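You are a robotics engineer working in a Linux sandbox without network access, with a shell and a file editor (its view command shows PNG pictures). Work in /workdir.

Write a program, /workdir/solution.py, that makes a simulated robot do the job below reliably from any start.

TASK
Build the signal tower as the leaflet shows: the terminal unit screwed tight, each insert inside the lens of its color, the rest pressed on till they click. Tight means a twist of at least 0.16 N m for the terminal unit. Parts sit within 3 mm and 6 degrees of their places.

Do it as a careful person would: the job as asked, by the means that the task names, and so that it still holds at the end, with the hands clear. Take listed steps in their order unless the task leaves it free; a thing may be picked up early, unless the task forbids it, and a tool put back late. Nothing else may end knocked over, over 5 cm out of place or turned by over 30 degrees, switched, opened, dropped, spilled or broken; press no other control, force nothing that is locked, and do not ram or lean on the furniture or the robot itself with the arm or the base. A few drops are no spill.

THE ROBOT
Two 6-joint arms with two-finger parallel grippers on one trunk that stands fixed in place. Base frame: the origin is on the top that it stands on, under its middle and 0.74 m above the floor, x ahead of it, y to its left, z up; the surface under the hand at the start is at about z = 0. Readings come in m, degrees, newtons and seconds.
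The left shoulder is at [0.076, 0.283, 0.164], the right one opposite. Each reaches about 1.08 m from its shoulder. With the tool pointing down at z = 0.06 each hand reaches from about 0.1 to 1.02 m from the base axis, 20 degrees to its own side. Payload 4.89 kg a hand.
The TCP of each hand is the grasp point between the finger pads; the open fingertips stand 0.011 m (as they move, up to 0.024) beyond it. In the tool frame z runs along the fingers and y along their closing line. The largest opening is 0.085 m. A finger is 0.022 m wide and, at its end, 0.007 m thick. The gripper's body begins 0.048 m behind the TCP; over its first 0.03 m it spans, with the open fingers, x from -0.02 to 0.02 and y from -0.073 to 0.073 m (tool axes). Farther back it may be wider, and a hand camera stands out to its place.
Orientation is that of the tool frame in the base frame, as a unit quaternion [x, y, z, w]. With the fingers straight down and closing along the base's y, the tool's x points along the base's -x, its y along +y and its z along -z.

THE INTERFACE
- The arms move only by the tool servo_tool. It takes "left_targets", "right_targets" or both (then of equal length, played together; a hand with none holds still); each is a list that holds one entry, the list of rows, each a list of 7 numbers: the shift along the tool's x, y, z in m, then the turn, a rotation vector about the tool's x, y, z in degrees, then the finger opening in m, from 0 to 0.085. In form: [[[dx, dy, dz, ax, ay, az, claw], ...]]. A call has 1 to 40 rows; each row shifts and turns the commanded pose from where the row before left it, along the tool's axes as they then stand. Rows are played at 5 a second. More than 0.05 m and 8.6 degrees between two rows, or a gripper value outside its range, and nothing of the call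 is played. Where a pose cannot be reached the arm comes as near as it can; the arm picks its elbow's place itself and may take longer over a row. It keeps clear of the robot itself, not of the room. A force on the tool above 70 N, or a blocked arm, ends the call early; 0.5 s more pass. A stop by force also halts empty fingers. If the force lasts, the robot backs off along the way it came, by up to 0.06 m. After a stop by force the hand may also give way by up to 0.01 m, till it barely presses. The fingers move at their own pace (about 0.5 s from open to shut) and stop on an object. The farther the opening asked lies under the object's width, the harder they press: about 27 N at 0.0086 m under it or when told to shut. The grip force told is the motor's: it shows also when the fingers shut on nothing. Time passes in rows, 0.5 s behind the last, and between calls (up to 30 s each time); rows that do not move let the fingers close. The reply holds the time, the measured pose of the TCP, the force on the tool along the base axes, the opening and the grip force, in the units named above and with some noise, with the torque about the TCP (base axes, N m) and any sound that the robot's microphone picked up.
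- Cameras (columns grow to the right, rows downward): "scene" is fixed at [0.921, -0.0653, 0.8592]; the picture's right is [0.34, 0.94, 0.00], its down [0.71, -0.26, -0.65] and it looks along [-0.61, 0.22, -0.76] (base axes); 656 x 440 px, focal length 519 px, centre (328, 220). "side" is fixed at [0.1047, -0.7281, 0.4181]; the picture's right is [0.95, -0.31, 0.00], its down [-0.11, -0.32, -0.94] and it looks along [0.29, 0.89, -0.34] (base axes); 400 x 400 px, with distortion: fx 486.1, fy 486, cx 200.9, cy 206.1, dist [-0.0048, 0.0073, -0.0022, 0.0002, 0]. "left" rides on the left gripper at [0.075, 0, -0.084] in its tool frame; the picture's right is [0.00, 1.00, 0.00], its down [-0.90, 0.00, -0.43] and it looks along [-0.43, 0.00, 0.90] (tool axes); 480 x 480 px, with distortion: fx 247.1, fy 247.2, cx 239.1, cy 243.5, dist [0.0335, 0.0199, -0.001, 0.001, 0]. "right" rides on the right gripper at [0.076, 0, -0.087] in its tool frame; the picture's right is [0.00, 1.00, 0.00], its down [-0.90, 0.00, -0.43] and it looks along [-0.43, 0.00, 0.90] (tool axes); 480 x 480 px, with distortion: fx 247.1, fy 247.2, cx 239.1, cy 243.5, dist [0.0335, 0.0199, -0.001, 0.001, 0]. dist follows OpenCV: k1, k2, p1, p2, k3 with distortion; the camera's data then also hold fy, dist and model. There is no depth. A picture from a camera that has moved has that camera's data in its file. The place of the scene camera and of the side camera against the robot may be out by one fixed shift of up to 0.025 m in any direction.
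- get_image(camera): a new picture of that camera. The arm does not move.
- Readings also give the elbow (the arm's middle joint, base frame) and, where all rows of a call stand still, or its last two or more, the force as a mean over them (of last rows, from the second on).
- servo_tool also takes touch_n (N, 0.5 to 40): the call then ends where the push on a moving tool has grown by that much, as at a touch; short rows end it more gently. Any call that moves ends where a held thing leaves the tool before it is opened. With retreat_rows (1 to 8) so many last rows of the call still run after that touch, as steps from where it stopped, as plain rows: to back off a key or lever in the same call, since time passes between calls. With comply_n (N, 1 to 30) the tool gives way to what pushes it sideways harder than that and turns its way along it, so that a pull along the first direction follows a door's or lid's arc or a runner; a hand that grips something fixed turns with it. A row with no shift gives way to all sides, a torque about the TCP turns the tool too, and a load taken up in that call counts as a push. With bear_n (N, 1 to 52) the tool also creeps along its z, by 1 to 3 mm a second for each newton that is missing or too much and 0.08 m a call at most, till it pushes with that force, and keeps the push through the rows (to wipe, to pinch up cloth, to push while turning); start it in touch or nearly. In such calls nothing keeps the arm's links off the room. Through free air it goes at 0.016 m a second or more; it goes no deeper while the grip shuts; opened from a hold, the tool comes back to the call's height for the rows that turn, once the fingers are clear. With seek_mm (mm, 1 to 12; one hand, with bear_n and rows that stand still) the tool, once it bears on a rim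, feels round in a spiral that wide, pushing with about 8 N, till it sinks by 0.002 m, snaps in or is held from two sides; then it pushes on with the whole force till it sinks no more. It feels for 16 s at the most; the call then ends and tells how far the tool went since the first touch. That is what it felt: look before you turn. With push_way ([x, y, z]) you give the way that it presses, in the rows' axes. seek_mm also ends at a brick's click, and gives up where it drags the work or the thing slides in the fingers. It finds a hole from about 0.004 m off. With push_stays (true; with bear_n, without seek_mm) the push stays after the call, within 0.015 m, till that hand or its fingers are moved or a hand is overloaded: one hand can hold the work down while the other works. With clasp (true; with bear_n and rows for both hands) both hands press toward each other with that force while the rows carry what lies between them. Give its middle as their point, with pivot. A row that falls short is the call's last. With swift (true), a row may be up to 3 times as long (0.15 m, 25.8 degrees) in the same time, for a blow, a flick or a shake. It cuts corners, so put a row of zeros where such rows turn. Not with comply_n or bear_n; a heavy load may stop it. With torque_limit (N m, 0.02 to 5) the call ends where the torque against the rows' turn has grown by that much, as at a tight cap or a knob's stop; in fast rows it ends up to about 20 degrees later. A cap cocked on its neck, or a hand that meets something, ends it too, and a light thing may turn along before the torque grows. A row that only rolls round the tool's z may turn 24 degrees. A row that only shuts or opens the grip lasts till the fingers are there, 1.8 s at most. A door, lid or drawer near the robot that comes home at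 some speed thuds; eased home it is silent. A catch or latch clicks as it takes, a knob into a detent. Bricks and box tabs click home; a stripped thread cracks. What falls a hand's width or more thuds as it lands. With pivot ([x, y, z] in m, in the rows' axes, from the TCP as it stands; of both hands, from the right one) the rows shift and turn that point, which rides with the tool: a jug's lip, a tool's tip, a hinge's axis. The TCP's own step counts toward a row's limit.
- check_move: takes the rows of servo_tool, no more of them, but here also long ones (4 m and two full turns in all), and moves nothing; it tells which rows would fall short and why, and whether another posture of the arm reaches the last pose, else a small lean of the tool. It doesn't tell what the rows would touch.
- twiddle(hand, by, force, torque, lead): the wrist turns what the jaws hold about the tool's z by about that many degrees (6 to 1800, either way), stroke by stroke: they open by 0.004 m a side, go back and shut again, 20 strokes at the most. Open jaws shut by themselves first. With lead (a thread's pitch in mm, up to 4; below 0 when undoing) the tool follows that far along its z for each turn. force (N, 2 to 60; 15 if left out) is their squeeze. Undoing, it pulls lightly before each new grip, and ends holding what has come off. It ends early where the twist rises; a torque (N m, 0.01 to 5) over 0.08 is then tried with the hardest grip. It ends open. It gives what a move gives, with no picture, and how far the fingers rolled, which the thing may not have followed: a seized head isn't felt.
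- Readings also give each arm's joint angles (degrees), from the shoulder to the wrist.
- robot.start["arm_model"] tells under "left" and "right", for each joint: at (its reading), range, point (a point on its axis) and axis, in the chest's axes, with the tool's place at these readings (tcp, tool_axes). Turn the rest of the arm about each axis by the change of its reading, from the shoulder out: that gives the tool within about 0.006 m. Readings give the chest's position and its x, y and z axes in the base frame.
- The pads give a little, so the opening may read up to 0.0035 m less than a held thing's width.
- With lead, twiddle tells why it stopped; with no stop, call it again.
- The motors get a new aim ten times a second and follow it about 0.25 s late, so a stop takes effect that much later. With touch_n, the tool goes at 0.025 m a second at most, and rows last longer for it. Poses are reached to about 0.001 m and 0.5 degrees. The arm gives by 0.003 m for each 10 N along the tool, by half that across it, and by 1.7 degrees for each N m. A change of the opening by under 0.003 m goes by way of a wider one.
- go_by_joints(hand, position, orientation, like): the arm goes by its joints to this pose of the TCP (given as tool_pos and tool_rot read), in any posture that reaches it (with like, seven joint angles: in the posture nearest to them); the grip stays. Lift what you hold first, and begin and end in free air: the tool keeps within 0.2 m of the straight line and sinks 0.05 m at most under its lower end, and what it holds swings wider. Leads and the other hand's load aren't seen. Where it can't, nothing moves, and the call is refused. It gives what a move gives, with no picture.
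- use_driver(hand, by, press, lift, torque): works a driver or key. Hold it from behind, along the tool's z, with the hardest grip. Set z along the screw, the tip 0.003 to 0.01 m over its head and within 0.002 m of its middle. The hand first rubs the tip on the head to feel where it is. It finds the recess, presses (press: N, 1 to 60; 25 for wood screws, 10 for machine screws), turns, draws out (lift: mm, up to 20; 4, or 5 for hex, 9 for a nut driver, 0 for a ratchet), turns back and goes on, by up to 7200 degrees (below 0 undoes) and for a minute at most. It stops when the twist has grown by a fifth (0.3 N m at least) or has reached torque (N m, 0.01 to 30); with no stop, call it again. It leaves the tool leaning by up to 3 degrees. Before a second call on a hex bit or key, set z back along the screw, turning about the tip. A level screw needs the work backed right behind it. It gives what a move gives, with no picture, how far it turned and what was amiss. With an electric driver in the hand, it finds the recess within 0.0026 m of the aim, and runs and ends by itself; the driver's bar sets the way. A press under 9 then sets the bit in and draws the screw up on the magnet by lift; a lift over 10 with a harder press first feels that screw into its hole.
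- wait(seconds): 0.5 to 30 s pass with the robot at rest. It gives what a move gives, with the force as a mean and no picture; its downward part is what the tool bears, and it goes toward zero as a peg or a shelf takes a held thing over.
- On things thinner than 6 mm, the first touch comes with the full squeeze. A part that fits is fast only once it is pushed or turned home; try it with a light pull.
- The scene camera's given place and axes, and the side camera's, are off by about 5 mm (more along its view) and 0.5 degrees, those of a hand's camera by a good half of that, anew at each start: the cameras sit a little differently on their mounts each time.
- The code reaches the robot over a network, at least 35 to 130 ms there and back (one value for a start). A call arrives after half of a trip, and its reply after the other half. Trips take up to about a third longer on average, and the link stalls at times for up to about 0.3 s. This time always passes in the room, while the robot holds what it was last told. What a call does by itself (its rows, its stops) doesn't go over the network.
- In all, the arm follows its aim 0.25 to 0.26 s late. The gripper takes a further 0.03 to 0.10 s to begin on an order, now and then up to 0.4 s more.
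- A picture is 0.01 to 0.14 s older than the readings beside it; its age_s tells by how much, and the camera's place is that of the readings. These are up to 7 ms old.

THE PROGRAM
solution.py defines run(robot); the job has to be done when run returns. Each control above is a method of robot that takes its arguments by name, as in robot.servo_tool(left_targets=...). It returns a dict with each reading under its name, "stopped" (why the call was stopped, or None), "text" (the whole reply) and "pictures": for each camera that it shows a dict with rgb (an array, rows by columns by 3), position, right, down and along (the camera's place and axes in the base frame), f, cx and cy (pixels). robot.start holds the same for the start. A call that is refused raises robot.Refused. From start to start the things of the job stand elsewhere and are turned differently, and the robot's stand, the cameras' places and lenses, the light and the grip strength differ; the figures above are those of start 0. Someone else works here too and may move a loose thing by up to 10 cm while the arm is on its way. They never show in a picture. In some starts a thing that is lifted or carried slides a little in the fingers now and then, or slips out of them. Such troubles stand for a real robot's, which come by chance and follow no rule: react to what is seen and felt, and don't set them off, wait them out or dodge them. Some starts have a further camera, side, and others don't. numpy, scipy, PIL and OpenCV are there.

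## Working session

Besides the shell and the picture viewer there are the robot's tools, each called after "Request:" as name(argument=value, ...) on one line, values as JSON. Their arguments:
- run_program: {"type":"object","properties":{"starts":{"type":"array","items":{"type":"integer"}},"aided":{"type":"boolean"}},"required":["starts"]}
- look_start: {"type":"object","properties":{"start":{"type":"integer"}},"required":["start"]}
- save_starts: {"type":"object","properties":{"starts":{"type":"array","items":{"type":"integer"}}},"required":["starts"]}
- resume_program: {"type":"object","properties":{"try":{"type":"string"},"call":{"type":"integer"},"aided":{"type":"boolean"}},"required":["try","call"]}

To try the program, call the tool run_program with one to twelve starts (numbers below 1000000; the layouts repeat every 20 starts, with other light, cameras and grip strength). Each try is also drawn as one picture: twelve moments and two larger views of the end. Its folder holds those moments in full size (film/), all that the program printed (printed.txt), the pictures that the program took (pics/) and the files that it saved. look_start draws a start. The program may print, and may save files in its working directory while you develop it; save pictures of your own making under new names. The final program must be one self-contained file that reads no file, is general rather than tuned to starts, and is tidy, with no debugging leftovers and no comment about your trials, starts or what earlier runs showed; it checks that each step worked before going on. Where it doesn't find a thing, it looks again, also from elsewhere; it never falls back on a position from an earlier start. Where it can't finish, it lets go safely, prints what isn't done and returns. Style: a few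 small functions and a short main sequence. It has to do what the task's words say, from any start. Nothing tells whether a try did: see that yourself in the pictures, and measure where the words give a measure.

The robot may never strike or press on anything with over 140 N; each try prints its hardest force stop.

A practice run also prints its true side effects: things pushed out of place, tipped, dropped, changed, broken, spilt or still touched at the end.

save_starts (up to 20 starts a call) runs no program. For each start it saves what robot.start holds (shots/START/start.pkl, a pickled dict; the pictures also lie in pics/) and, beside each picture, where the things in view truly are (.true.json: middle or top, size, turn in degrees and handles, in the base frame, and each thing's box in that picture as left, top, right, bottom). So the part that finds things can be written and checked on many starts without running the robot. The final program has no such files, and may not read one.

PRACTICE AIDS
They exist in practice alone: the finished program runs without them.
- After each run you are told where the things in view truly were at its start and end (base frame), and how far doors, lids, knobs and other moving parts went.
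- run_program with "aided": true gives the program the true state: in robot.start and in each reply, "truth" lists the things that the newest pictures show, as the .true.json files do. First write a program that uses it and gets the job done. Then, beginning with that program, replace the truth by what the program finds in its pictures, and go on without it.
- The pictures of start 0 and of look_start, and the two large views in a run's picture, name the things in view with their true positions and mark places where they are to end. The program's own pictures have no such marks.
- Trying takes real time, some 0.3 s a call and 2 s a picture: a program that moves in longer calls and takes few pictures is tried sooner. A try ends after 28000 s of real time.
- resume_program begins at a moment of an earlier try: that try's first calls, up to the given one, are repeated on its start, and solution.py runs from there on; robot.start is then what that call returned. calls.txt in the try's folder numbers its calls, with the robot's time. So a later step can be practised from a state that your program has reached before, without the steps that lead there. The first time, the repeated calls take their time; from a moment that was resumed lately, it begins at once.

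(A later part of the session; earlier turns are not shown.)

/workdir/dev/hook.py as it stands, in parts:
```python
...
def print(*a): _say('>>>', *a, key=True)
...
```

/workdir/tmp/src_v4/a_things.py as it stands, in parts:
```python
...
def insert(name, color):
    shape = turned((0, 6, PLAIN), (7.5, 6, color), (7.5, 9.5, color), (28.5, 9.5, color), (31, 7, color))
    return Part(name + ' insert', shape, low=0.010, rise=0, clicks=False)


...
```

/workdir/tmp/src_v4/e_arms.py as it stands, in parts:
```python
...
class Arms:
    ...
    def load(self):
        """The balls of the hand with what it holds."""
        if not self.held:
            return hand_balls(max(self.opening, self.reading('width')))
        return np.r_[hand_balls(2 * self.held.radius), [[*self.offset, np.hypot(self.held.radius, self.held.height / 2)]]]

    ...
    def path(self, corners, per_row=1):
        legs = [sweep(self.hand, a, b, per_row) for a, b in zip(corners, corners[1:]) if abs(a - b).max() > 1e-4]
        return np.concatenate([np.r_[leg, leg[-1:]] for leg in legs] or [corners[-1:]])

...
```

```bash
cd /workdir && cat src/f_task.py
```

```text
# ---------------------------------------------------------------- looking round

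HOME = (0.36, 0.3, 0.4, 0, 0)
SURVEY = [(0.36, 0.3, 0.42, 0, 12), (0.34, -0.02, 0.42, 0, 12), (0.25, -0.22, 0.38, -90, 0), (0.25, 0.05, 0.38, -90, 0)]
RING = np.array([(-150, 0, 0.24), (-90, 20, 0.25), (-30, 0, 0.22), (30, 25, 0.26), (90, 0, 0.22), (150, 15, 0.25)])
CAMERA, SIGHT = np.array([0.075, 0, -0.084]), np.array([-0.43, 0, 0.9])


def looking_at(spot, yaw, lean, distance):
    pose = np.array([0, 0, 0, yaw, lean])
    return pose + [*(spot - frame(pose) @ DOWN @ (CAMERA + distance * SIGHT)), 0, 0]


def look_from(arms, poses):
    """The views from those of these poses that the working arm can get to."""
    arms.opening = OPEN
    clear = clearance(arms.hand, np.array(poses), arms.load(), arms.blocks(arms.hand)) > 0.01
    return [arms.look() for pose in itertools.compress(poses, clear) if arms.travel(pose)]


def look_round(arms, spot, sights):
    """Views of a spot from several sides; sights: (yaw against the arm's heading, lean, distance)."""
    facing = heading(arms.hand, spot)
    return look_from(arms, [looking_at(spot, facing + yaw, lean, distance) for yaw, lean, distance in sights])


def survey(arms):
    return look_from(arms, [mirrored(arms.hand, *pose) for pose in SURVEY])


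def screw_sightings(plate, view):
    """The screws of the base plate that a view shows: their places on the plate and their pixels."""
    screw = Thing('screw', turned((0, 5.4, DARK), (1.4, 4.5, DARK)))
    pose = fit(plate, plate.pose, [view], plate.freedom(plate.pose))
    for place in SCREWS / 1000:
        guess = level(pose, 0) + [*(frame(pose) @ place), 0, 0]
        seen = fit_finely(screw, guess, [view], np.multiply(SLIDE, 0.5))
        if view.shows(screw, seen) and quality(screw, seen, [view]) > 0.2 and abs(seen - guess).max() < 0.005:
            yield view, place, view.project(seen[:3])


def calibrate(arms, views):
    """Finds how the working hand's camera sits on its mount, and with it the very middle of the base plate."""
    plate = arms.bench.plate
    for sights in (RING, RING + [30, 0, 0.02]):
        views = views + look_round(arms, level(plate.pose, 0.02)[:3], sights)
        sightings = [sighting for view in views if view.shows(plate, plate.pose) for sighting in screw_sightings(plate, view)]
        if len(sightings) >= 12:
            break
    else:
        raise Trouble('the screws of the base plate are not seen well enough')

    def misses(x):
        for view in views:
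            view.remount(x[:6])
        axes = frame(np.array([0, 0, 0, x[8], 0]))
        return np.r_[np.ravel([view.project(axes @ place + [*x[6:8], 0]) - pixel for view, place, pixel in sightings]), 30 * x[:6]]

    best = optimize.least_squares(misses, np.r_[np.zeros(6), plate.pose[[0, 1, 3]]], loss='soft_l1', f_scale=0.3, x_scale='jac')
    misses(best.x)
    arms.mounts[arms.hand], plate.pose[[0, 1, 3]] = best.x[:6], best.x[6:]
    return views


def explore(arms):
    """Finds everything on the bench, and calibrates both hand cameras."""
    bench, views = arms.bench, {hand: [] for hand in OTHER}
    for arms.hand in OTHER:
        arms.go(level(arms.pose(), HOME[2]))
        if not arms.travel(mirrored(arms.hand, *HOME)):
            raise Trouble(f'the {arms.hand} arm finds no way back from where it starts')
    for hand in OTHER:
        arms.use(hand)
        views[hand] = survey(arms)
        seen = views['left'] + views['right']
        bench.measure_mat(seen)
        if bench.find([bench.leaflet], seen, 0.14) and bench.find([bench.plate], seen, 0.07):
            break
    else:
        raise Trouble('the base plate and the leaflet are not both in sight')
    for hand in (arms.hand, OTHER[arms.hand]):
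        arms.use(hand)
        views[hand] = calibrate(arms, views[hand] or survey(arms))
    bench.find([bench.stand], views['left'] + views['right'], 0.035)
    bench.find(bench.parts, views['left'] + views['right'])


def search(arms):
    """Looks for the missing parts: first round the hand, then all over the bench with either hand."""
    bench, views, spot = arms.bench, [], level(arms.pose(), 0)[:3]
    for stage in range(4):
        if stage == 2:
            arms.use(OTHER[arms.hand])
        views += survey(arms) if stage in (1, 2) else look_round(arms, spot, [(-100, 0, 0.42), (0, 0, 0.42), (100, 0, 0.42)])
        if views and bench.update(views):
            bench.check_insert(views)
            if bench.find(bench.missing(), views):
                return
    raise Trouble('not found: ' + ', '.join(part.name for part in bench.missing()))


# ---------------------------------------------------------------- taking and setting down

STEEP, STEEPER = 50, 62  # how far a hand may lean on the bench and on the tower


def grasp_pose(part, yaw, lean):
    """The TCP's pose at which the pads take a part deeply, yet keep off its foot and off the bench."""
    pose = np.array([0, 0, 0, yaw, lean], float)
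    axis, fingers = frame(part.pose)[:, 2], -frame(pose)[:, 2]
    across = fingers - (fingers @ axis) * axis
    depth = part.height / 2 - part.low - 0.011 * np.linalg.norm(across)
    tips = part.pose[:3] + np.sign(fingers @ axis - 1e-3) * depth * axis + 0.007 * across
    tips[2] = max(tips[2], part.floor() + 0.003 + 0.011 * abs(sin(lean)))
    return pose + [*(tips - fingertip(2 * part.radius) * fingers), 0, 0]


def column_gaps(hand, poses, part, blocks):
    """The clearance of the way straight down to each of these poses, with the fingers open for a part."""
    column = np.concatenate([raised(poses, by) for by in np.linspace(0, HOVER, 4)])
    return clearance(hand, column, hand_balls(part.gape), blocks).reshape(4, -1).min(0)


def grasps(arms, part, extra=()):
    """The clear grasps of a part as (cost, hand, pose), the best first."""
    if abs(sin(part.pose[4])) < 0.1:
        attitudes = itertools.product(range(0, 360, 15), range(-45, 46, 15))
    else:
        attitudes = itertools.product((part.pose[3], part.pose[3] + 180), np.arange(-60, 46, 7.5))
    poses = np.array([grasp_pose(part, yaw, lean) for yaw, lean in attitudes])
    angles = np.array([abs(wrap(lean_toward(part.pose, pose[3]) - pose[4])) for pose in poses])
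    regrasps = np.digitize(angles, [STEEPER - 1, 90 + STEEP - 1])
    repeats = sum(ramp(np.hypot(*wrap(poses - miss).T[3:]), 60, 0) for miss in part.misses)
    found, awkward = [], (angles + abs(poses[:, 4])) / 30 + regrasps * (5 - poses[:, 4] / 90) + repeats
    for hand in OTHER:
        gaps = column_gaps(hand, poses, part, arms.blocks(hand, [part]) + list(extra))
        twist = abs(wrap(poses[:, 3] - heading(hand, part.pose[:3])))
        costs = 3 * ramp(gaps, 0.025, 0) ** 2 + awkward + twist / 300 + 0.6 * (hand != arms.hand)
        found += [(cost, hand, pose) for cost, gap, pose in zip(costs, gaps, poses) if gap > 0.003]
    return sorted(found, key=lambda grasp: grasp[0])


def hover_over(arms, part, options):
    """Brings an open hand over a part and returns the one of these grasps that it is lined up for."""
    for hand in dict.fromkeys(hand for _, hand, _ in options):
        arms.use(hand)
        for pose in [pose for _, taker, pose in options if taker == hand][:30]:
            if arms.travel(raised(pose, HOVER), then=[pose]):
                return pose
    raise Trouble(f'no hand gets at the {part.name}')


def pick(arms, part):
    """Takes a part, looking at it from above and between the open fingers; tells whether it lifts or sits fast."""
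    bench, grasp, was = arms.bench, hover_over(arms, part, grasps(arms, part)), part.pose
    part.misses.append(grasp)
    view = arms.look()
    part.pose = seen = bench.confirm(part, [view], tips=range(0, 360, 90 if was[4] % 180 else 180))
    bench.update([view])
    if seen is None or part.pose is not seen or abs(wrap(seen - was)[3:]).max() > 12:
        raise Trouble(f'the {part.name} is not as it was')
    grasp = grasp_pose(part, grasp[3] + (part.pose - was)[3], grasp[4])
    arms.grip(part.gape)
    arms.go(raised(grasp, 0.06 - part.low))
    if arms.feel(grasp, 5, step=0.005) and arms.pose()[2] > grasp[2] + 0.003:
        raise Trouble(f'the fingers met something beside the {part.name}')
    arms.go(grasp)
    if bench.confirm(part, [arms.look()]) is None:
        raise Trouble(f'the {part.name} is not between the fingers')
    arms.grip(0.0)
    if abs(arms.reading('width') - 2 * part.radius) > 0.005:
        arms.grip(part.gape)
        raise Trouble(f'the fingers missed the {part.name}')
    part.misses.clear()
    arms.take(part)
    if arms.feel(raised(arms.pose(), 0.012), 15):
        arms.release(None)
    arms.rise()
    return arms.held is part


def carry(arms, targets):
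    """Carries the held part over the best of these poses and returns that one."""
    poses = np.array([arms.carrying_to(target) for target in targets])
    gaps = column_gaps(arms.hand, raised(poses, 0.008), arms.held, arms.blocks(arms.hand))
    turn = abs(wrap(poses[:, 3] - heading(arms.hand, poses[:, :3])) - wrap(arms.pose()[3] - heading(arms.hand, arms.pose()[:3])))
    costs = 3 * ramp(gaps, 0.04, 0) ** 2 + turn / 200 + np.linalg.norm((poses - arms.pose())[:, :2], axis=1)
    for k in [k for k in np.argsort(costs) if gaps[k] > 0.003][:30]:
        if arms.travel(raised(poses[k], HOVER), then=[poses[k]]):
            return targets[k]
    raise Trouble(f'no way is clear for the {arms.held.name}')


def set_down(arms, tip=False):
    """Sets the held part on a free spot that is easy to get at, as near to upright as the hand can lean.

    With tip, one that is upside down and too flat to lie is set on its rim, from where it tips onto its foot.
    """
    part, bench, blocks = arms.held, arms.bench, arms.blocks(arms.hand)
    lean = 90 * np.sign(arms.angle) * np.ceil((abs(arms.angle) - STEEP) / 90)
    if tip and part.height < part.radius and lean == 90:
        lean = arms.angle - 78
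    spots = GRID[50:175:6, 125:325:6].reshape(-1, 3)
    room = distance(np.c_[spots, 0 * spots[:, 0]], blocks + [(*bench.plate.pose[:2], 0, 0, 0, 0.09, 0.25)])
    costs = np.linalg.norm(spots - arms.pose()[:3], axis=1) / 6 - np.minimum(room, 0.1) + (room < 0.06)
    targets = np.array([part.resting(*spots[k, :2], yaw, lean, 0) for k in np.argsort(costs)[:60] for yaw in range(0, 360, 30)])
    gaps = column_gaps(arms.hand, raised(np.c_[targets[:, :4], np.clip(targets[:, 4], -45, 45)], 0.01), part, blocks)
    target = carry(arms, targets[gaps >= min(0.012, gaps.max() - 0.005)])
    arms.go(raised(arms.carrying_to(target), 0.04))
    arms.feel(raised(arms.carrying_to(target), -0.008), 3)
    arms.release(None if lean % 90 else target)
    arms.rise()


def let_go(arms):
    """Leaves the working hand empty and lifted."""
    arms.rise()
    if arms.held:
        set_down(arms)


def in_the_way(arms, part):
    """A loose part that keeps the hand from this one or from the tower, or that the tower is going to hide."""
    seat = arms.bench.seat(part)
    tower = [(*seat[:2], 0, 0, 0, 0.027, seat[2] + part.height / 2)]
    for other in arms.bench.loose()[1:]:
        at_part = np.linalg.norm((other.pose - part.pose)[:2]) < 0.1 and len(grasps(arms, part)) < 4
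        at_tower = np.linalg.norm((other.pose - seat)[:2]) < 0.05 + other.radius
        options = len(grasps(arms, other))
        if options and (at_part or at_tower or len(grasps(arms, other, tower)) < min(8, options / 2)):
            return other
    return None


# ---------------------------------------------------------------- building

def put_on(arms, part):
    """Fetches a part and lays it on the tower; the fingers leave it before a catch takes, which they could undo."""
    for _ in range(4):
        if not pick(arms, part):
            return
        if abs(arms.angle) <= STEEPER:
            break
        set_down(arms, tip=True)
        if part.pose is None:
            search(arms)
    else:
        raise Trouble(f'the {part.name} does not come upright')
    rest = raised(arms.bench.seat(part), part.entry)
    pose = arms.carrying_to(carry(arms, [rest + [0, 0, 0, yaw, 0] for yaw in range(0, 360, 15)]))
    arms.go(raised(pose, 0.045))
    arms.sounds = ''
    if not arms.feel(raised(pose, 0.022), 3):
        arms.feel(raised(pose, -0.008), 3 if part.clicks else 7, step=0.001)
    sank = not part.clicks and arms.pose()[2] > pose[2] + 0.002 and arms.seek(7)
    if not sank and arms.pose()[2] > pose[2] + (0.009 if part.rise else 0.003):
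        raise Trouble(f'the {part.name} does not go into its place')
    arms.release(rest)


def screw_tight(arms, part):
    """Turns the terminal unit down its thread till it is tight."""
    part.pose = raised(arms.bench.seat(part), part.entry)
    grasp = grasp_pose(part, arms.pose()[3], 0)
    arms.go(grasp)
    for _ in range(5):
        if 'torque asked' in arms.note(arms.robot.twiddle(hand=arms.hand, by=540, force=15, torque=0.25, lead=2.0)):
            arms.grip(part.gape)
            arms.go(grasp)
            return
    raise Trouble(f'the {part.name} does not get tight')


def press_top(arms, part):
    """Presses on a part with shut fingers and returns by how much its top stands too high."""
    seat = arms.bench.seat(part)
    top = np.array([*seat[:2], seat[2] + part.height / 2 + fingertip(0), arms.pose()[3], 0])
    arms.go(level(arms.pose(), top[2] + 0.03))
    arms.opening = 0.0
    arms.line_up(raised(top, 0.018))
    arms.feel(raised(top, -0.012), 20 if part.clicks else 7)
    over = arms.pose()[2] - top[2]
    part.pose = raised(seat, over)
    arms.go(raised(top, 0.02))
    arms.opening = OPEN
    arms.rise()
    return over


def straighten(arms, part):
    """Looks whether the tower leans; if so, centres its top part between the fingers and tells that it did."""
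    off = (fit_finely(part, part.pose, [arms.look()], SLIDE) - part.pose)[:3]
    if np.linalg.norm(off) < 0.0015:
        return False
    across = [grasp for grasp in grasps(arms, part) if abs(frame(grasp[2])[:, 1] @ off) > 0.98 * np.linalg.norm(off)]
    arms.line_up(hover_over(arms, part, across))
    arms.grip(2 * part.radius - 0.002)
    arms.grip(part.gape)
    return True


def press_home(arms, part):
    """Presses a part home and makes sure that it stands straight, at its height, and that its catch has clicked."""
    over = press_top(arms, part)
    for _ in range(3):
        if not (part.clicks and over > -0.002 and straighten(arms, part)):
            break
        over = press_top(arms, part)
    if abs(over) > 0.002 or (part.clicks and not arms.clicked()):
        part.pose = None
        raise Trouble(f'the {part.name} is not home')
    part.pose = arms.bench.seat(part)


def next_step(arms):
    """Fits the next part of the leaflet, or moves one that is in its way."""
    bench = arms.bench
    if bench.missing():
        search(arms)
    part = bench.loose()[0]
    other = in_the_way(arms, part)
    if other:
        if pick(arms, other):
            set_down(arms)
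        return
    put_on(arms, part)
    if not bench.built:
        screw_tight(arms, part)
    press_home(arms, part)
    bench.built.append(part)


def build(arms):
    """Does step after step; one that goes wrong is begun anew with an empty hand."""
    bench, tries, troubled = arms.bench, collections.Counter(), False
    while bench.loose():
        tries[len(bench.built)] += 1
        if tries[len(bench.built)] > 15:
            raise Trouble(f'the {bench.loose()[0].name} could not be fitted')
        try:
            if troubled:
                let_go(arms)
            next_step(arms)
            troubled = False
        except (Trouble, arms.robot.Refused) as trouble:
            print(f'{trouble}; trying again')
            troubled = True


def withdraw(arms):
    """Sets down what the hand still holds, at worst right where it is, and takes the hand away from the work."""
    for right_here in (False, False, True):
        try:
            if right_here and arms.held:
                arms.feel(level(arms.pose(), 0.02), 3, step=0.015)
                arms.release(None)
            let_go(arms)
            arms.opening = OPEN
            arms.travel(mirrored(arms.hand, *HOME))
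            return
        except (Trouble, arms.robot.Refused) as trouble:
            print(trouble)


def run(robot):
    bench = Bench()
    arms = Arms(robot, bench)
    try:
        explore(arms)
        build(arms)
        print('The signal tower is built.')
    except (Trouble, robot.Refused) as trouble:
        print(f'Stopped: {trouble}. Not fitted: {", ".join(part.name for part in bench.loose())}.')
    withdraw(arms)
```

```bash
cd /workdir && cat src/b_vision.py src/d_bench.py; cat dev/hook.py dev/sub.py dev/build.sh
```

```text
# ---------------------------------------------------------------- seeing

GRID = np.stack(np.meshgrid(np.arange(-0.1, 0.9, 0.004), np.arange(-0.9, 0.9, 0.004), [0.0], indexing='ij'), -1)[:, :, 0]


def ramp(value, zero, one):
    return np.clip((value - zero) / (one - zero), 0, 1)


def color_shares(rgb):
    """For each pixel, from 0 to 1: how well it agrees with each color. The blue mat sets the white balance."""
    rgb = cv2.GaussianBlur(rgb.astype(np.float32), (0, 0), 0.6) + 4
    blue = (rgb[..., 2] > 1.35 * rgb[..., 0]) & (rgb[..., 2] > 1.1 * rgb[..., 1]) & (rgb[..., 2] > 60)
    rgb /= np.median(rgb[blue], 0) if blue.any() else rgb.mean()
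    u, v, glow = np.log(rgb[..., 0] / rgb[..., 1]), np.log(rgb[..., 1] / rgb[..., 2]), rgb.mean(2)
    clear = ((np.hypot(u, v) < 0.08) & (glow > 0.5)).astype(np.float32)
    light = (cv2.blur(glow * clear, (81, 81)) + 0.01) / (cv2.blur(clear, (81, 81)) + 0.01)
    glow = np.log(glow / light)
    red = ramp(u - v, 0.15, 0.5)
    green = ramp(v - u, 0.15, 0.5) * ramp(u, 0.22, 0.07)
    amber = ramp(v, 0.38, 0.68) * ramp(u, 0.1, 0.25) * (1 - red)
    rest = np.maximum(0, 1 - red - green - amber)
    blueness = np.maximum(0, rgb[..., 2] - 0.6 * rgb[..., 0]) / 0.4 / light
    mat = rest * ramp(blueness / np.maximum(cv2.dilate(blueness, np.ones((7, 7))), 0.6), 0.3, 0.7)
    plain = rest - mat
    dark, white = plain * ramp(glow, -0.2, -0.6), plain * ramp(glow, -0.05, 0.3)
    return np.dstack([0 * mat + 0.5, dark, plain - dark, 0.75 * plain, white, red, amber, green, 1 - mat])


def edge_strengths(rgb):
    """Between neighboring rows and columns: 1 on the very crest of a color edge, else near 0."""
    smooth = cv2.GaussianBlur(rgb.astype(np.float32), (0, 0), 0.7)
    floor = 1.5 + 0.03 * smooth.mean(2)
    steps = [np.linalg.norm(np.diff(smooth, axis=axis, append=smooth.take([-1], axis)), axis=2) for axis in (0, 1)]
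    return [(step / np.maximum(cv2.dilate(step, np.ones(size)), 2 * floor)) ** 2 for step, size in zip(steps, ((7, 1), (1, 7)))]


class View:
    """An undistorted picture of a hand camera, as evidence from -100 to 100 for each color."""

    def __init__(self, picture, mount, balls):
        self.given_axes = Rotation.from_matrix(np.array([picture[k] for k in ('right', 'down', 'along')]).T)
        self.given_place = np.array(picture['position'])
        self.lens = np.array([[picture['f'], 0, picture['cx']], [0, picture['fy'], picture['cy']], [0, 0, 1]])
        raw, bend = np.ascontiguousarray(picture['rgb']), np.array(picture['dist'])
        self.rgb = cv2.undistort(raw, self.lens, bend)
        self.evidence = np.round(200 * color_shares(self.rgb) - 100).astype(np.int8)
        self.edges = edge_strengths(self.rgb)
        self.remount(mount)
        framed = cv2.undistort(np.full(raw.shape[:2], 255, np.uint8), self.lens, bend) == 255
        self.depths = np.where(framed, self.depths_to(balls), 0)
        self.usable = np.isinf(self.depths)

    def remount(self, mount):
        """Applies the camera's shift and turn on its mount, both in its own axes."""
        self.place = self.given_place + self.given_axes.apply(mount[:3])
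        self.axes = (self.given_axes * Rotation.from_rotvec(mount[3:])).as_matrix()

    def project(self, points):
        seen = (points - self.place) @ self.axes
        depth = np.maximum(seen[..., 2:], 0.02 * abs(seen).sum(-1, keepdims=True))
        return seen[..., :2] / depth * self.lens.diagonal()[:2] + self.lens[:2, 2]

    def sample(self, image, points):
        """The values of an image where a grid of points shows; 0 outside."""
        return cv2.remap(image.astype(np.float32), self.project(points).astype(np.float32), None, cv2.INTER_LINEAR)

    def draw(self, thing, pose):
        """The window of the picture that a thing takes up, and its colors in there."""
        axes = frame(pose)
        pixels = self.project(thing.corners @ axes.T + pose[:3])
        low = np.clip(pixels.min((0, 1)) - 4, 0, self.usable.shape[::-1]).astype(int)
        high = np.clip(pixels.max((0, 1)) + 5, 0, self.usable.shape[::-1]).astype(int)
        canvas = np.zeros((high - low)[::-1], np.uint8)
        if canvas.size:
            outward = pixels - pixels.mean(1, keepdims=True)
            pixels -= 0.5 * outward / (np.hypot(outward[..., :1], outward[..., 1:]) + 0.1)  # filling adds half a pixel
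            for k in np.argsort(-abs(thing.levels - (self.place - pose[:3]) @ axes[:, 2])):
                paint(canvas, pixels[k] - low, thing.colors[k])
        return np.s_[low[1]:high[1], low[0]:high[0]], canvas

    def depths_to(self, balls):
        """How far each pixel sees till it meets the balls of the robot's own body."""
        depths = np.full(self.rgb.shape[:2], np.inf, np.float32)
        gaps = np.linalg.norm(balls[:, :3] - self.place, axis=1) - balls[:, 3]
        for k in np.argsort(-gaps):
            sight, radius = balls[k, :3] - self.place, balls[k, 3]
            if sight @ self.axes[:, 2] > radius / 2:
                rim = (1.1 * radius + 0.004) * CIRCLE[:, :2] @ np.linalg.svd([sight])[2][1:]
                paint(depths, self.project(self.place + sight + rim), gaps[k])
        return depths

    def without(self, known, mat=None, depth=np.inf):
        """A copy in which known parts, and the robot up to this depth, hide what they cover.

        Known fixtures and all beyond the mat speak for nothing in it.
        """
        view = copy.copy(self)
        view.usable, view.evidence = self.depths >= depth, self.evidence.copy()
        if mat is not None:
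            rays = np.dstack([*np.indices(self.usable.shape)[::-1], self.usable * 0 + 1]) @ (self.axes @ np.linalg.inv(self.lens)).T
            ground = self.place[:2] + rays[..., :2] * self.place[2] / np.maximum(-rays[..., 2:], 1e-3)
            room = ((ground < mat[0]) | (ground > mat[1])).any(2)
            view.evidence[room] = np.minimum(view.evidence[room], 0)
        for thing in known:
            window, canvas = self.draw(thing, thing.pose)
            if not canvas.size:
                continue
            evidence = view.evidence[window]
            agreeing = np.take_along_axis(self.evidence[window], canvas[..., None], 2)[..., 0] > 0
            covered = widened(canvas > 0) & widened(agreeing)
            if isinstance(thing, Part):
                view.usable[window] &= ~covered
            else:
                covered &= agreeing | (evidence[..., RED:ANY].max(2) <= 0)
                evidence[covered] = np.minimum(evidence[covered], 0)
        return view

    def shows(self, thing, pose):
        """Whether nearly all of a thing at this pose would be in plain sight."""
        return self.sample(self.usable, thing.corners @ frame(pose).T + pose[:3]).mean() > 0.9

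    def agreement(self, thing, pose):
        """For a thing at this pose: agreeing less disagreeing pixels, the edges that it meets, its usable pixels."""
        window, canvas = self.draw(thing, pose)
        usable = self.usable[window]
        rows, columns = np.nonzero(canvas * usable)
        edges = (self.edges[0][window][:-1][(canvas[1:] != canvas[:-1]) & usable[1:]].sum()
                 + self.edges[1][window][:, :-1][(canvas[:, 1:] != canvas[:, :-1]) & usable[:, 1:]].sum())
        return self.evidence[window][rows, columns, canvas[rows, columns]].sum() / 100, edges, len(rows)


def widened(mask):
    return cv2.dilate(mask.astype(np.uint8), np.ones((5, 5))) > 0


def paint(canvas, pixels, value):
    cv2.fillConvexPoly(canvas, cv2.convexHull(np.round(pixels * 16).astype(np.int32)), value, shift=4)


def score(thing, pose, views, sharp=0.0):
    return sum(np.dot(view.agreement(thing, pose), [1, sharp, 0]) for view in views)


def quality(thing, pose, views):
    """From -1 to 1: how well the usable pixels of a thing agree with it."""
    agree, _, count = np.sum([view.agreement(thing, pose) for view in views], 0)
    return agree / (count + 20)


def fit(thing, pose, views, steps, sharp=0.0):
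    """The pose that agrees best, sought from this one along the given steps; sharp: the weight of the edges."""
    steps = np.array(steps, float)
    start = np.r_[np.zeros((1, len(steps))), np.eye(len(steps))]
    best = optimize.minimize(lambda amounts: -score(thing, pose + amounts @ steps, views, sharp), start[0], method='Nelder-Mead',
                             options=dict(initial_simplex=start, xatol=0.05 if sharp else 0.2, fatol=np.inf))
    return pose + best.x @ steps


def fit_finely(thing, pose, views, steps):
    return fit(thing, fit(thing, pose, views, steps), views, np.multiply(steps, 0.3), sharp=3.0)


def filled(views, z):
    """Over the grid at this height: 1 where all views show something, 0 where they show the mat, nan where none looks."""
    seen = sum(view.sample(view.usable, GRID + [0, 0, z]) for view in views)
    stuff = sum(view.sample(view.usable * (view.evidence[..., ANY] > 0), GRID + [0, 0, z]) for view in views)
    return stuff / np.where(seen > 0.5, seen, np.nan)


def lumps(cells, least):
    """The middles of the lumps among these grid cells that are at least this wide, the widest first."""
    depth, found = ndimage.gaussian_filter(ndimage.distance_transform_edt(cells) * 0.004, 0.7), []
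    while depth.max() > least / 2 and len(found) < 16:
        middle = GRID[np.unravel_index(depth.argmax(), depth.shape)]
        depth[np.linalg.norm(GRID - middle, axis=2) < 1.1 * depth.max() + 0.006] = 0
        found.append(middle[:2])
    return found


# ---------------------------------------------------------------- what is where

POST_TOP, SPIGOT = 0.030, 0.007


class Trouble(Exception):
    """A step did not work out."""


class Bench:
    """What is known of the things and of the mat that they lie on."""

    def __init__(self):
        self.parts, self.built = kit(), []
        self.leaflet, self.plate, self.stand = self.fixtures = fixtures()
        self.mat = None

    def known(self, but=()):
        return [thing for thing in (*self.fixtures, *self.parts) if thing.pose is not None and thing not in but]

    def loose(self):
        return [part for part in self.parts if part not in self.built]

    def missing(self):
        return [part for part in self.loose() if part.pose is None]

    def seat(self, part):
        """The pose of a part in the finished tower."""
        below = self.parts[:self.parts.index(part)]
        return part.resting(*self.plate.pose[:2], 0, 0, POST_TOP + sum(lower.rise for lower in below))

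    def support(self, x, y):
        """The height of the surface at this spot."""
        if self.plate.pose is not None and np.hypot(*([x, y] - self.plate.pose[:2])) < 0.02:
            return POST_TOP + sum(part.rise for part in self.built) + SPIGOT / 2
        for flat in self.known(but=[self.leaflet, *self.parts]):
            _, half_x, half_y, top = flat.steps[0]
            if (abs(([x, y, 0] - flat.pose[:3]) @ frame(flat.pose))[:2] < [half_x, half_y]).all():
                return top
        return 0.0

    def blocks(self, but=()):
        """The things and the back wall as obstacles; till the leaflet is found, it may stand anywhere ahead."""
        if self.leaflet.pose is None:
            return [(1, 0, 0, 0.65, 1, 0, self.leaflet.height)]
        return [(self.mat[1][0] + 0.98, 0, 0, 1, 2, 0, 2)] + [block for thing in self.known(but) for block in thing.blocks()]

    def measure_mat(self, views):
        patches, _ = ndimage.label(ndimage.binary_opening(filled(views, 0) < 0.5, iterations=2))
        cells = GRID[patches == np.bincount(patches[patches > 0]).argmax()][:, :2]
        self.mat = cells.min(0) + 0.02, cells.max(0) - 0.02

    def best_guess(self, wanted, spot, views):
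        """Which of the wanted things explains a lump best, and at which pose."""
        views = [view for view in views if view.sample(view.usable, np.array([[[*spot, 0.02]]])) > 0] or views
        near = sorted(views, key=lambda view: np.linalg.norm(view.place - [*spot, 0]))[:5]
        guesses = [(thing, thing.resting(*spot, *posture, self.support(*spot))) for thing in wanted for posture in thing.postures]
        guesses.sort(key=lambda guess: -score(*guess, near))
        guesses = guesses[:4] + [guess for guess in guesses[4:] if not guess[1][3:].any() and score(*guess, near) > 0]
        fitted = [(thing, fit(thing, pose, near, thing.freedom(pose))) for thing, pose in guesses]
        return max(fitted, key=lambda guess: score(*guess, views, sharp=1.0))

    def find(self, wanted, views, least=0.01):
        """Gives a pose to each of the wanted things that the views show; tells whether all are found."""
        wanted, tower = list(wanted), [] if self.plate.pose is None else [self.plate.pose[:2]]
        for height in (0.012, 0.024, 0.012):
            if not wanted:
                break
            rest = [view.without(self.known(but=wanted), self.mat) for view in views]
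            guesses = [self.best_guess(wanted, spot, rest) for spot in lumps(filled(rest, height) > 0.6, least) + tower]
            for thing, pose in sorted(guesses, key=lambda guess: -score(*guess, rest)):
                taken = [block for part in self.known(but=[*self.fixtures, *wanted, *self.built[-1:]]) for block in part.blocks()]
                free = distance(np.r_[pose[:2], pose[2] + 0.006, 0.006], taken) > 0
                if thing in wanted and free and quality(thing, pose, rest) > 0.35:
                    thing.pose = pose
                    wanted.remove(thing)
        return not wanted

    def confirm(self, part, views, tips=(0,)):
        """The exact pose of a part, tipped by one of these angles, if the views show it where it was; else None."""
        rest = [view.without(self.known(but=[part]), depth=np.linalg.norm(view.place - part.pose[:3]) + 0.015) for view in views]
        fits = [fit_finely(part, pose, rest, part.freedom(pose)) for pose in map(part.tipped, tips)]
        pose = max(fits, key=lambda pose: score(part, pose, rest, sharp=1.0))
        return pose if quality(part, pose, rest) > 0.25 and np.linalg.norm((pose - part.pose)[:2]) < 0.008 else None

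    def update(self, views):
        """Forgets the loose parts that are gone from where they were, and seeks the missing ones."""
        for part in self.known(but=[*self.fixtures, *self.built]):
            plain = any(view.without(self.known(but=[part])).shows(part, part.pose) for view in views)
            if plain and self.confirm(part, views) is None:
                part.pose = None
        return self.find(self.missing(), views)

    def check_insert(self, views):
        """Counts a bare insert as missing again if the views show that it has been knocked out of its socket."""
        for part in self.built[-1:]:
            if not part.rise and quality(part, part.pose, [view.without(self.loose()) for view in views]) < -0.3:
                self.built.pop().pose = None




# ======== development hook ========
import pickle as _pickle, time as _time, traceback as _tb, os as _os, builtins as _bi
_LOG = []; _STATE = dict(truth=None, t=0.0); _KEY = []; _DETAIL = []
_NAME = {'insert': 'led insert', 'lens': 'lens module', 'unit': 'terminal unit', 'buzzer': 'buzzer', 'cap': 'top cap', 'leaflet': 'leaflet', 'stand': 'lamp stand'}
def _say(*a, key=False):
    line = f"[{len(_LOG):3d} t={_STATE['t']:.0f}] " + ' '.join(map(str, a)); _DETAIL.append(line)
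    if key: _KEY.append(line[:170])
def print(*a): _say('>>>', *a, key=True)
def _err(thing, pose=None):
    pose = thing.pose if pose is None else pose
    if pose is None: return 'None'
    ts = [t for t in _STATE['truth'] or [] if t['name'] == _NAME.get(thing.name.split()[-1])]
    txt = f"{np.round(pose[:3]*1000,1).tolist()}" + (f" yaw {pose[3]:.0f} lean {pose[4]:.1f}" if abs(pose[4]) > 0.5 else '')
    if not ts: return txt
    t = min(ts, key=lambda t: np.linalg.norm(t['centre'] - pose[:3]))
    return txt + f" err {np.round((pose[:3]-t['centre'])*1000,1).tolist()}" + (f" true tilt {t['tilt']}" if t['tilt'] else '')
class _Spy:
    def __init__(s, robot): s._r, s.start, s.Refused = robot, robot.start, robot.Refused
    def __getattr__(s, name):
        def call(**kw):
            r = getattr(s._r, name)(**kw)
            _LOG.append((name, kw, r))
            if r.get('truth'): _STATE['truth'] = r['truth']
            if r.get('t') is not None: _STATE['t'] = r['t']
            extra = [l for l in r['text'].split('\n') if name not in ('get_image', 'check_move') and not l.startswith(('t:', 'left_', 'right_', 'chest', 'left joints', 'right joints', 'truth', 'head pan', 'stops so far'))]
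            extra = [e.replace('the force on the tool changed by as much as was asked', 'TOUCH').split('; the commanded')[0] for e in extra]
            if name == 'check_move' and 'every row' not in r['text']: _say('CHECK', r['text'][:230])
            h = kw.get('hand') or ('left' if 'left_targets' in kw else 'right')
            if extra or (name == 'servo_tool' and len(kw) > 1):
                _say(name, {k: v for k, v in kw.items() if 'targets' not in k and k != 'push_way'}, np.round(np.array(r[h+'_tool_pos'])*1000, 1).tolist(), 'F', r[h+'_ft_force'], 'w', r[h+'_width'], [e[:150] for e in extra])
                if r.get('heard') not in (None, 'snap'): _say('heard', r['heard'], key=True)
            _track(name, kw, r, h)
            return r
        return call
_TR = dict(rel=None, loose={})
def _track(name, kw, r, h):
    arms = _STATE.get('arms')
    if not arms or not r.get('truth') or name in ('get_image', 'check_move'): return
    if arms.held:
        h = arms.hand; p = np.array(r[h+'_tool_pos']); R = Rotation.from_quat(r[h+'_tool_rot']).as_matrix()
        ts = [t for t in r['truth'] if t['name'] == _NAME[arms.held.name.split()[-1]]]
        if not ts: _say('    TRACK held part not in truth'); return
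        t = min(ts, key=lambda t: np.linalg.norm(t['centre'] - p))
        rel = np.r_[(t['centre'] - p) @ R * 1000, t['tilt'] - abs(np.degrees(np.arccos(np.clip(-R[2, 2], -1, 1))))]
        if _TR['rel'] is None: _TR['rel'] = rel
        if abs(rel - _TR['rel'])[:3].max() > 1.8 or abs(rel - _TR['rel'])[3] > 2.5:
            _say('    TRACK slide', arms.held.name, np.round(_TR['rel'], 1), '->', np.round(rel, 1), 'tcp', np.round(p*1000), kw.get('touch_n', '')); _TR['rel'] = rel
    else: _TR['rel'] = None
_init = Arms.__init__
def _init2(s, *a): _init(s, *a); _STATE['arms'] = s
Arms.__init__ = _init2
def _wrap(owner, name, after):
    f = owner[name] if isinstance(owner, dict) else getattr(owner, name)
    def g(*a, **k):
        before = after(a, None, True)
        r = f(*a, **k); after(a, (r, before), False); return r
    owner.__setitem__(name, g) if isinstance(owner, dict) else setattr(owner, name, g)
def _find(a, r, pre):
    if pre: return list(a[1]), _time.process_time()
    for t in r[1][0]: _say('  find', t.name, _err(t))
def _cal(a, r, pre):
    if not pre: m = a[0].mounts[a[0].hand]; _say('CAL', a[0].hand, len(r[0]), np.round(m[:3]*1000, 1), np.round(np.degrees(m[3:]), 2), np.round(a[0].bench.plate.pose*[1000, 1000, 1000, 1, 1], 2))
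def _fine(a, r, pre):
    if not pre and isinstance(a[0], Part):
        import sys; who = sys._getframe(6).f_code.co_name
        q, moved = quality(a[0], r[0], a[2]), r[0] - a[1]
        if who == 'pick' or q < 0.4 or np.linalg.norm(moved[:3]) > 0.005:
            _say('  fine', who, a[0].name, _err(a[0], r[0]), 'moved', np.round(moved*[1000, 1000, 1000, 1, 1], 1).tolist(), 'q %.2f' % q)
def _step(tag, key):
    def f(a, r, pre):
        if pre: _say(tag, *[x.name for x in a[1:] if isinstance(x, Thing)], a[0].held.name if a[0].held else '', a[0].hand, key=key)
        elif tag in ('hover',) : _say(' ', tag, '->', a[0].hand, np.round(r[0], 4))
    return f
_wrap(Bench, 'find', _find); _wrap(globals(), 'calibrate', _cal); _wrap(globals(), 'fit_finely', _fine)
for _n, _t, _k in (('put_on', '=== PUT ON', False), ('search', 'SEARCH', True), ('set_down', 'SETDOWN', True), ('hover_over', 'hover', False), ('press_top', 'top', False)):
    if _n in globals(): _wrap(globals(), _n, _step(_t, _k))
def _stack(arms, tag, key=False):
    axis = arms.bench.plate.pose[:2]
    ts = sorted((t for t in _STATE['truth'] or [] if np.hypot(*(t['centre'][:2] - axis)) < 0.02 and 'insert' not in t['name']), key=lambda t: t['centre'][2])
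    _say('STACK', tag, ' '.join('(%.1f,%.1f,%d|%d)' % (*((np.array(t['centre'])-[*axis,0])*1000)[:2], round(t['centre'][2]*1000), t['tilt']) for t in ts[-1:]), [t['tilt'] for t in ts], key=key)
_ff = fit_finely
def fit_finely(thing, pose, views, steps, **k):
    import sys
    r = _ff(thing, pose, views, steps, **k)
    if sys._getframe(1).f_code.co_name == 'straighten':
        _stack(_STATE['arms'], '%s seen %s q %.2f' % (thing.name, np.round((r - pose)[:2]*1000, 1), quality(thing, r, views)), key=np.hypot(*(r - pose)[:2]) > 0.0015)
    return r
_run = run
def run(robot):
    np.set_printoptions(suppress=True, linewidth=200)
    try: (globals().get('_experiment') or _run)(_Spy(robot))
    except Exception: _bi.print(_tb.format_exc()); raise
    finally:
        _say('cpu', round(_time.process_time(), 1), key=True)
        _bi.print('\n'.join(_KEY)); open('detail.txt', 'w').write('\n'.join(_DETAIL) + '\n')
        if not _os.environ.get('NOLOG'): _pickle.dump(dict(start=robot.start, log=_LOG), open('log.pkl', 'wb'))
def sub(f, a, b):
    s = open(f).read(); assert s.count(a) == 1, (f, a, s.count(a)); open(f, 'w').write(s.replace(a, b))
A, B, C, D, E, F = ['/workdir/src/' + n + '.py' for n in ('a_things', 'b_vision', 'c_body', 'd_bench', 'e_arms', 'f_task')]
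#!/bin/bash
cd /workdir; if [ "$1" = final ]; then cat src/*.py > solution.py; else cat src/*.py dev/hook.py $1 > solution.py; fi; python3 -c "import ast;ast.parse(open('solution.py').read())"; wc -l solution.py
```

```bash
cd /workdir && cat tmp/v8.py; python3 tmp/v8.py 28 105 "led insert" 220 300 2>&1 | cut -c1-260 | head -100
```

```text
import sys; sys.path.insert(0,'dev')
from mod import *; from logs import *
run,s,name,a,b=int(sys.argv[1]),int(sys.argv[2]),sys.argv[3],int(sys.argv[4]),int(sys.argv[5])
d,P=load(run,s); last=None
for k,(n,kw,r) in enumerate(d['log']):
    if not a<=k+1<=b or n=='check_move': continue
    h=kw.get('hand') or kw.get('camera') or ('left' if 'left_targets' in kw else 'right')
    t=[(t['centre'],t['tilt']) for t in r.get('truth') or [] if t['name']==name]
    if t!=last and h+'_tool_pos' in r: print(k+1,n[:5],kw.get('touch_n',''),(pose_of(r,h)*[1000,1000,1000,1,1]).round(),r[h+'_width'],t)
    last=t
220 servo  [212.  -6. 265. -75. -30.] 0.0189 [([0.21, -0.001, 0.082], 0), ([0.21, 0.0, 0.126], 0), ([0.21, 0.002, 0.244], 0)]
221 servo  [212.  -7. 235. -75. -30.] 0.0189 [([0.21, -0.001, 0.082], 0), ([0.21, 0.0, 0.126], 0), ([0.209, 0.001, 0.214], 0)]
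222 servo 3 [213. -10. 212. -75. -30.] 0.0189 [([0.21, -0.001, 0.082], 0), ([0.21, 0.0, 0.126], 0), ([0.211, -0.001, 0.191], 0)]
223 servo 7 [212.  -9. 191. -75. -30.] 0.0189 [([0.21, -0.001, 0.082], 0), ([0.21, 0.0, 0.126], 0), ([0.21, -0.001, 0.17], 0)]
224 servo  [212.  -9. 191. -75. -30.] 0.0434 [([0.21, -0.001, 0.082], 0), ([0.21, 0.0, 0.126], 0), ([0.21, -0.001, 0.17], 1)]
229 servo 7 [211.  -1. 209. -75.   0.] 0.0002 [([0.21, -0.001, 0.082], 0), ([0.21, 0.0, 0.126], 0), ([0.211, -0.001, 0.17], 1)]
247 servo 3 [212.  -1. 195. -60.   0.] 0.0529 [([0.21, -0.001, 0.082], 0), ([0.211, 0.0, 0.126], 1), ([0.216, -0.002, 0.171], 25)]
253 servo 20 [210.   1. 229. -60.  -0.] 0.0002 [([0.21, -0.001, 0.082], 0), ([0.211, 0.0, 0.126], 0), ([0.215, -0.002, 0.171], 25)]
272 servo 3 [ 210.   -0.  228. -105.    0.] 0.0536 [([0.21, -0.001, 0.082], 0), ([0.21, 0.0, 0.126], 0), ([0.215, -0.002, 0.171], 24)]
```

```bash
cd /workdir && python3 tmp/v8.py 28 105 "lens module" 232 256 2>&1 | cut -c1-260 | head -40; grep -n -E "^\[2[345][0-9]" runs/028_start105/detail.txt | cut -c1-230 | head -30; ls runs/028_start105 runs/028_start105/film
```

```text
233 servo  [ 284. -146.  110.  -60.   -0.] 0.0854 [([0.21, 0.0, 0.092], 0), ([0.21, 0.0, 0.136], 1), ([0.284, -0.146, 0.026], 0)]
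240 servo  [ 285. -146.   36.  -60.    0.] 0.0529 [([0.21, 0.0, 0.092], 0), ([0.21, 0.0, 0.136], 1), ([0.285, -0.146, 0.026], 0)]
241 servo 15 [ 285. -146.   46.  -60.   -0.] 0.0529 [([0.21, 0.0, 0.092], 0), ([0.21, 0.0, 0.136], 1), ([0.285, -0.145, 0.036], 1)]
242 servo  [ 287. -144.  120.  -60.    0.] 0.0529 [([0.21, 0.0, 0.092], 0), ([0.21, 0.0, 0.136], 1), ([0.286, -0.144, 0.11], 0)]
244 servo  [207.   0. 271. -60.   1.] 0.0529 [([0.21, 0.0, 0.092], 0), ([0.21, 0.0, 0.136], 1), ([0.207, 0.0, 0.261], 0)]
245 servo  [210.   0. 238. -60.   0.] 0.0529 [([0.21, 0.0, 0.092], 0), ([0.21, 0.0, 0.136], 1), ([0.21, 0.0, 0.228], 1)]
246 servo 3 [212.  -1. 216. -60.   0.] 0.0529 [([0.21, 0.0, 0.092], 0), ([0.21, 0.0, 0.136], 1), ([0.211, -0.001, 0.205], 0)]
247 servo 3 [212.  -1. 195. -60.   0.] 0.0529 [([0.21, 0.0, 0.092], 1), ([0.211, 0.0, 0.136], 1), ([0.212, 0.0, 0.185], 1)]
253 servo 20 [210.   1. 229. -60.  -0.] 0.0002 [([0.21, 0.0, 0.092], 0), ([0.21, 0.0, 0.136], 0), ([0.211, -0.001, 0.18], 0)]
83:[231 t=499] === PUT ON red lens  left
84:[231 t=499] hover red lens  left
85:[233 t=503]   hover -> left [  0.2835  -0.1462   0.0357 300.       0.    ]
86:[234 t=503]   fine g red lens [283.0, -141.7, 25.5] yaw 0 lean -180.0 err [-1.0, 4.3, -0.5] moved [-0.5, 4.6, 0.0, 0.0, 0.0] q -0.73
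87:[237 t=508] servo_tool {'touch_n': 5} [284.7, -145.4, 35.8] F [0.1, 0.7, 0.1] w 0.077 []
88:[241 t=512] servo_tool {'touch_n': 15} [284.8, -145.6, 45.9] F [0.8, -0.1, -1.4] w 0.0529 []
89:[246 t=521] servo_tool {'touch_n': 3} [211.6, -1.4, 215.7] F [0.5, 0.2, -0.2] w 0.0529 []
90:[247 t=526] servo_tool {'touch_n': 3} [211.8, -0.6, 195.2] F [-0.8, 0.1, 0.2] w 0.0529 ['stopped in row 21 (left hand): TOUCH']
91:[248 t=527] top red lens  left
92:[253 t=535] servo_tool {'touch_n': 20} [209.6, 0.6, 229.4] F [0.5, -0.4, 0.7] w 0.0002 ['heard: snap', 'stopped in row 14 (left hand): TOUCH']
93:[256 t=537] STACK red lens seen [ 1.  -0.3] q 0.81 (1.0,-0.8,180|0) [0, 0, 0, 0]
94:[256 t=537] === PUT ON buzzer  left
95:[256 t=537] hover buzzer  left
96:[258 t=542]   hover -> left [  0.1115   0.0327   0.0257 240.       0.    ]
97:[259 t=542]   fine g buzzer [113.8, 36.4, 18.5] yaw 0 lean -180.0 err [2.8, 4.4, -0.5] moved [2.2, 3.7, 0.0, 0.0, 0.0] q 0.38
runs/028_start105:
calls.txt
detail.txt
film
film.png
log.pkl
pics
printed.txt
solution.py

runs/028_start105/film:
00_0s.png
01_19s.png
02_46s.png
03_78s.png
04_131s.png
05_159s.png
06_262s.png
07_311s.png
08_390s.png
09_462s.png
10_571s.png
11_663s.png
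```

```bash
cd /workdir && cat dev/tower.py dev/logs.py; ls runs | sed 's/_start.*//' | uniq -c | tr '\n' ' '; du -sh runs; df -h /workdir | tail -1
```

```text
import sys; sys.path.insert(0,'/workdir/dev')
from logs import *
def stack(r,axis):
    ts=[t for t in r.get('truth') or [] if np.hypot(*(np.array(t['centre'][:2])-axis))<0.02 and 'insert' not in t['name'] and t['centre'][2]<0.26]
    return sorted(ts,key=lambda t:t['centre'][2])
def axis_of(d):
    for name,kw,r in d['log'][::-1]:
        for t in r.get('truth') or []:
            if t['name']=='terminal unit': return np.round(np.array(t['centre'][:2])*100)/100
def fmt(ts,axis): return ' '.join('(%d,%d,%d|%d)'%(*np.round((np.array(t['centre'])-[*axis,0])*1000),t['tilt']) for t in ts)
if __name__=='__main__':
    run=int(sys.argv[1])
    if sys.argv[2]=='end':
        for f in sorted(glob.glob(f'/workdir/runs/{run:03d}_start*')):
            s=int(f.split('start')[-1]); d,P=load(run,s); a=axis_of(d)
            print(s,fmt(stack(d['log'][-1][2],a),a))
    else:
        d,P=load(run,int(sys.argv[2])); a=axis_of(d); last=None
        for k,(name,kw,r) in enumerate(d['log']):
            if name=='check_move': continue
            f=fmt(stack(r,a),a)
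            if f!=last and f: print(k+1,name[:5],{x:y for x,y in kw.items() if 'targ' not in x and x!='push_way'},f,r.get('heard') or '')
            last=f
import pickle, glob, numpy as np
def load(run, s):
    d=pickle.load(open(f'/workdir/runs/{run:03d}_start{s}/log.pkl','rb'))
    last=d['start']; out=[]
    for k,(name,kw,r) in enumerate(d['log']):
        if 'left_tool_pos' in r and r['left_tool_pos'] is not None: last=r
        if name=='get_image': out.append(dict(k=k+1,hand=kw['camera'],pic=r['pictures'][kw['camera']],read=last,truth=r.get('truth')))
    return d,out
import re
def mounts(run,s):
    M={}
    for l in open(f'/workdir/runs/{run:03d}_start{s}/detail.txt'):
        m=re.search(r'CAL (\w+) \d+ \[(.*?)\] \[(.*?)\]',l)
        if m: M[m[1]]=np.r_[np.array(m[2].split(),float)/1000,np.radians(np.array(m[3].split(),float))]
    return M
def steps(run,s):
    """call number -> name of the part being built"""
    out=[]
    for l in open(f'/workdir/runs/{run:03d}_start{s}/detail.txt'):
        m=re.match(r'\[\s*(\d+) t=\d+\] hover (.*) (left|right)$',l.strip())
        if m: out.append((int(m[1]),m[2]))
    return out
      1 002       1 003       1 004       1 005       1 006       1 007       1 008       1 009       1 010       1 011      10 012      10 013       2 014      10 015       1 016       1 017       2 018      12 019       2 020       4 021       8 022       6 023       8 024       6 025       6 026       2 027      10 028 5.2G	runs
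/dev/vda        252G  6.8G   75G   9% /
```

```bash
cd /workdir && python3 - <<'E'
import sys; sys.path.insert(0,'dev')
from mod import *; from logs import *
d,P=load(28,105)
for k in (222,223,228,244,245,246,247,248,252):
    n,kw,r=d['log'][k]
    print(k+1,n,{a:b for a,b in kw.items() if 'targets' not in a}, r['left_tool_pos'], r['left_ft_force'], r['left_wrist_torque'], r.get('heard'), r['t'])
    print('   ',[ (t['name'],t['centre'],t['tilt'],t.get('yaw'),t.get('turn')) for t in r['truth'] if np.hypot(t['centre'][0]-0.21,t['centre'][1])<0.02 and t['centre'][2]>0.1])
print([t for t in d['log'][246][2]['truth'] if t['name']=='led insert'])
print([k+1 for k,(n,kw,r) in enumerate(d['log']) if n=='get_image'][-14:])
E
ls runs/028_start105/pics | tail -14
```

```text
223 servo_tool {'touch_n': 7} [0.2124, -0.0094, 0.191] [-0.8, 0.4, 0.7] [0.04, -0.01, 0.0] None 486.5
    [('led insert', [0.21, 0.0, 0.126], 0, 148.0, None), ('led insert', [0.21, -0.001, 0.17], 0, -71.0, None), ('lens module', [0.21, 0.0, 0.136], 1, 138.0, None)]
224 servo_tool {} [0.2124, -0.0094, 0.1909] [-0.5, -0.3, 0.7] [0.03, 0.0, -0.04] None 487.5
    [('led insert', [0.21, 0.0, 0.126], 0, 148.0, None), ('led insert', [0.21, -0.001, 0.17], 1, -71.0, None), ('lens module', [0.21, 0.0, 0.136], 1, 138.0, None)]
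229 servo_tool {'touch_n': 7} [0.2106, -0.001, 0.2092] [0.0, 0.4, 0.5] [0.02, -0.01, 0.01] None 496.5
    [('led insert', [0.21, 0.0, 0.126], 0, 148.0, None), ('led insert', [0.211, -0.001, 0.17], 1, -71.0, None), ('lens module', [0.21, 0.0, 0.136], 1, 138.0, None)]
245 servo_tool {} [0.2102, 0.0002, 0.2385] [1.0, 0.0, -1.1] [0.02, 0.04, 0.0] None 517.9
    [('led insert', [0.21, 0.0, 0.126], 0, 148.0, None), ('led insert', [0.211, -0.001, 0.17], 1, -71.0, None), ('lens module', [0.21, 0.0, 0.136], 1, 138.0, None), ('lens module', [0.21, 0.0, 0.228], 1, -71.0, None)]
246 servo_tool {'touch_n': 3} [0.2116, -0.0014, 0.2157] [0.5, 0.2, -0.2] [0.03, 0.0, -0.03] None 520.8
    [('led insert', [0.21, 0.0, 0.126], 0, 148.0, None), ('led insert', [0.211, -0.001, 0.17], 1, -71.0, None), ('lens module', [0.21, 0.0, 0.136], 1, 138.0, None), ('lens module', [0.211, -0.001, 0.205], 0, -70.0, None)]
247 servo_tool {'touch_n': 3} [0.2118, -0.0006, 0.1952] [-0.8, 0.1, 0.2] [0.0, 0.03, 0.0] None 525.7
    [('led insert', [0.211, 0.0, 0.126], 1, 148.0, None), ('led insert', [0.216, -0.002, 0.171], 25, -77.0, None), ('lens module', [0.211, 0.0, 0.136], 1, 138.0, None), ('lens module', [0.212, 0.0, 0.185], 1, -70.0, None)]
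248 servo_tool {} [0.2126, -0.0012, 0.1953] [0.5, -1.1, 0.5] [0.01, 0.03, -0.01] None 526.7
    [('led insert', [0.211, 0.0, 0.126], 1, 148.0, None), ('led insert', [0.216, -0.002, 0.171], 25, -77.0, None), ('lens module', [0.211, 0.0, 0.136], 1, 138.0, None), ('lens module', [0.212, 0.0, 0.185], 1, -70.0, None)]
249 servo_tool {} [0.2113, 0.0008, 0.2577] [0.1, 0.6, -0.3] [-0.02, -0.02, 0.01] None 527.9
    [('led insert', [0.211, 0.0, 0.126], 1, 148.0, None), ('led insert', [0.216, -0.002, 0.171], 25, -77.0, None), ('lens module', [0.211, 0.0, 0.136], 1, 138.0, None), ('lens module', [0.212, 0.0, 0.185], 1, -70.0, None)]
253 servo_tool {'touch_n': 20} [0.2096, 0.0006, 0.2294] [0.5, -0.4, 0.7] [0.02, 0.02, 0.03] snap 535.3
    [('led insert', [0.211, 0.0, 0.126], 0, 148.0, None), ('led insert', [0.215, -0.002, 0.171], 25, -76.0, None), ('lens module', [0.21, 0.0, 0.136], 0, 138.0, None), ('lens module', [0.211, -0.001, 0.18], 0, -70.0, None)]
[{'name': 'led insert', 'centre': [0.21, -0.001, 0.082], 'size': [0.019, 0.019, 0.031], 'yaw': 45.0, 'tilt': 0, 'foot_top_z': [0.066, 0.097]}, {'name': 'led insert', 'centre': [0.211, 0.0, 0.126], 'size': [0.019, 0.019, 0.031], 'yaw': 148.0, 'tilt': 1, 'foot_top_z': [0.11, 0.142]}, {'name': 'led insert', 'centre': [0.216, -0.002, 0.171], 'size': [0.019, 0.019, 0.031], 'yaw': -77.0, 'tilt': 25, 'foot_top_z': [0.151, 0.191]}]
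[201, 210, 215, 234, 239, 256, 259, 264, 281, 289, 294, 303, 308, 325]
298_left.json
298_left.png
316_left.json
316_left.png
324_right.json
324_right.png
330_right.json
330_right.png
339_right.json
339_right.png
344_right.json
344_right.png
362_right.json
362_right.png
```

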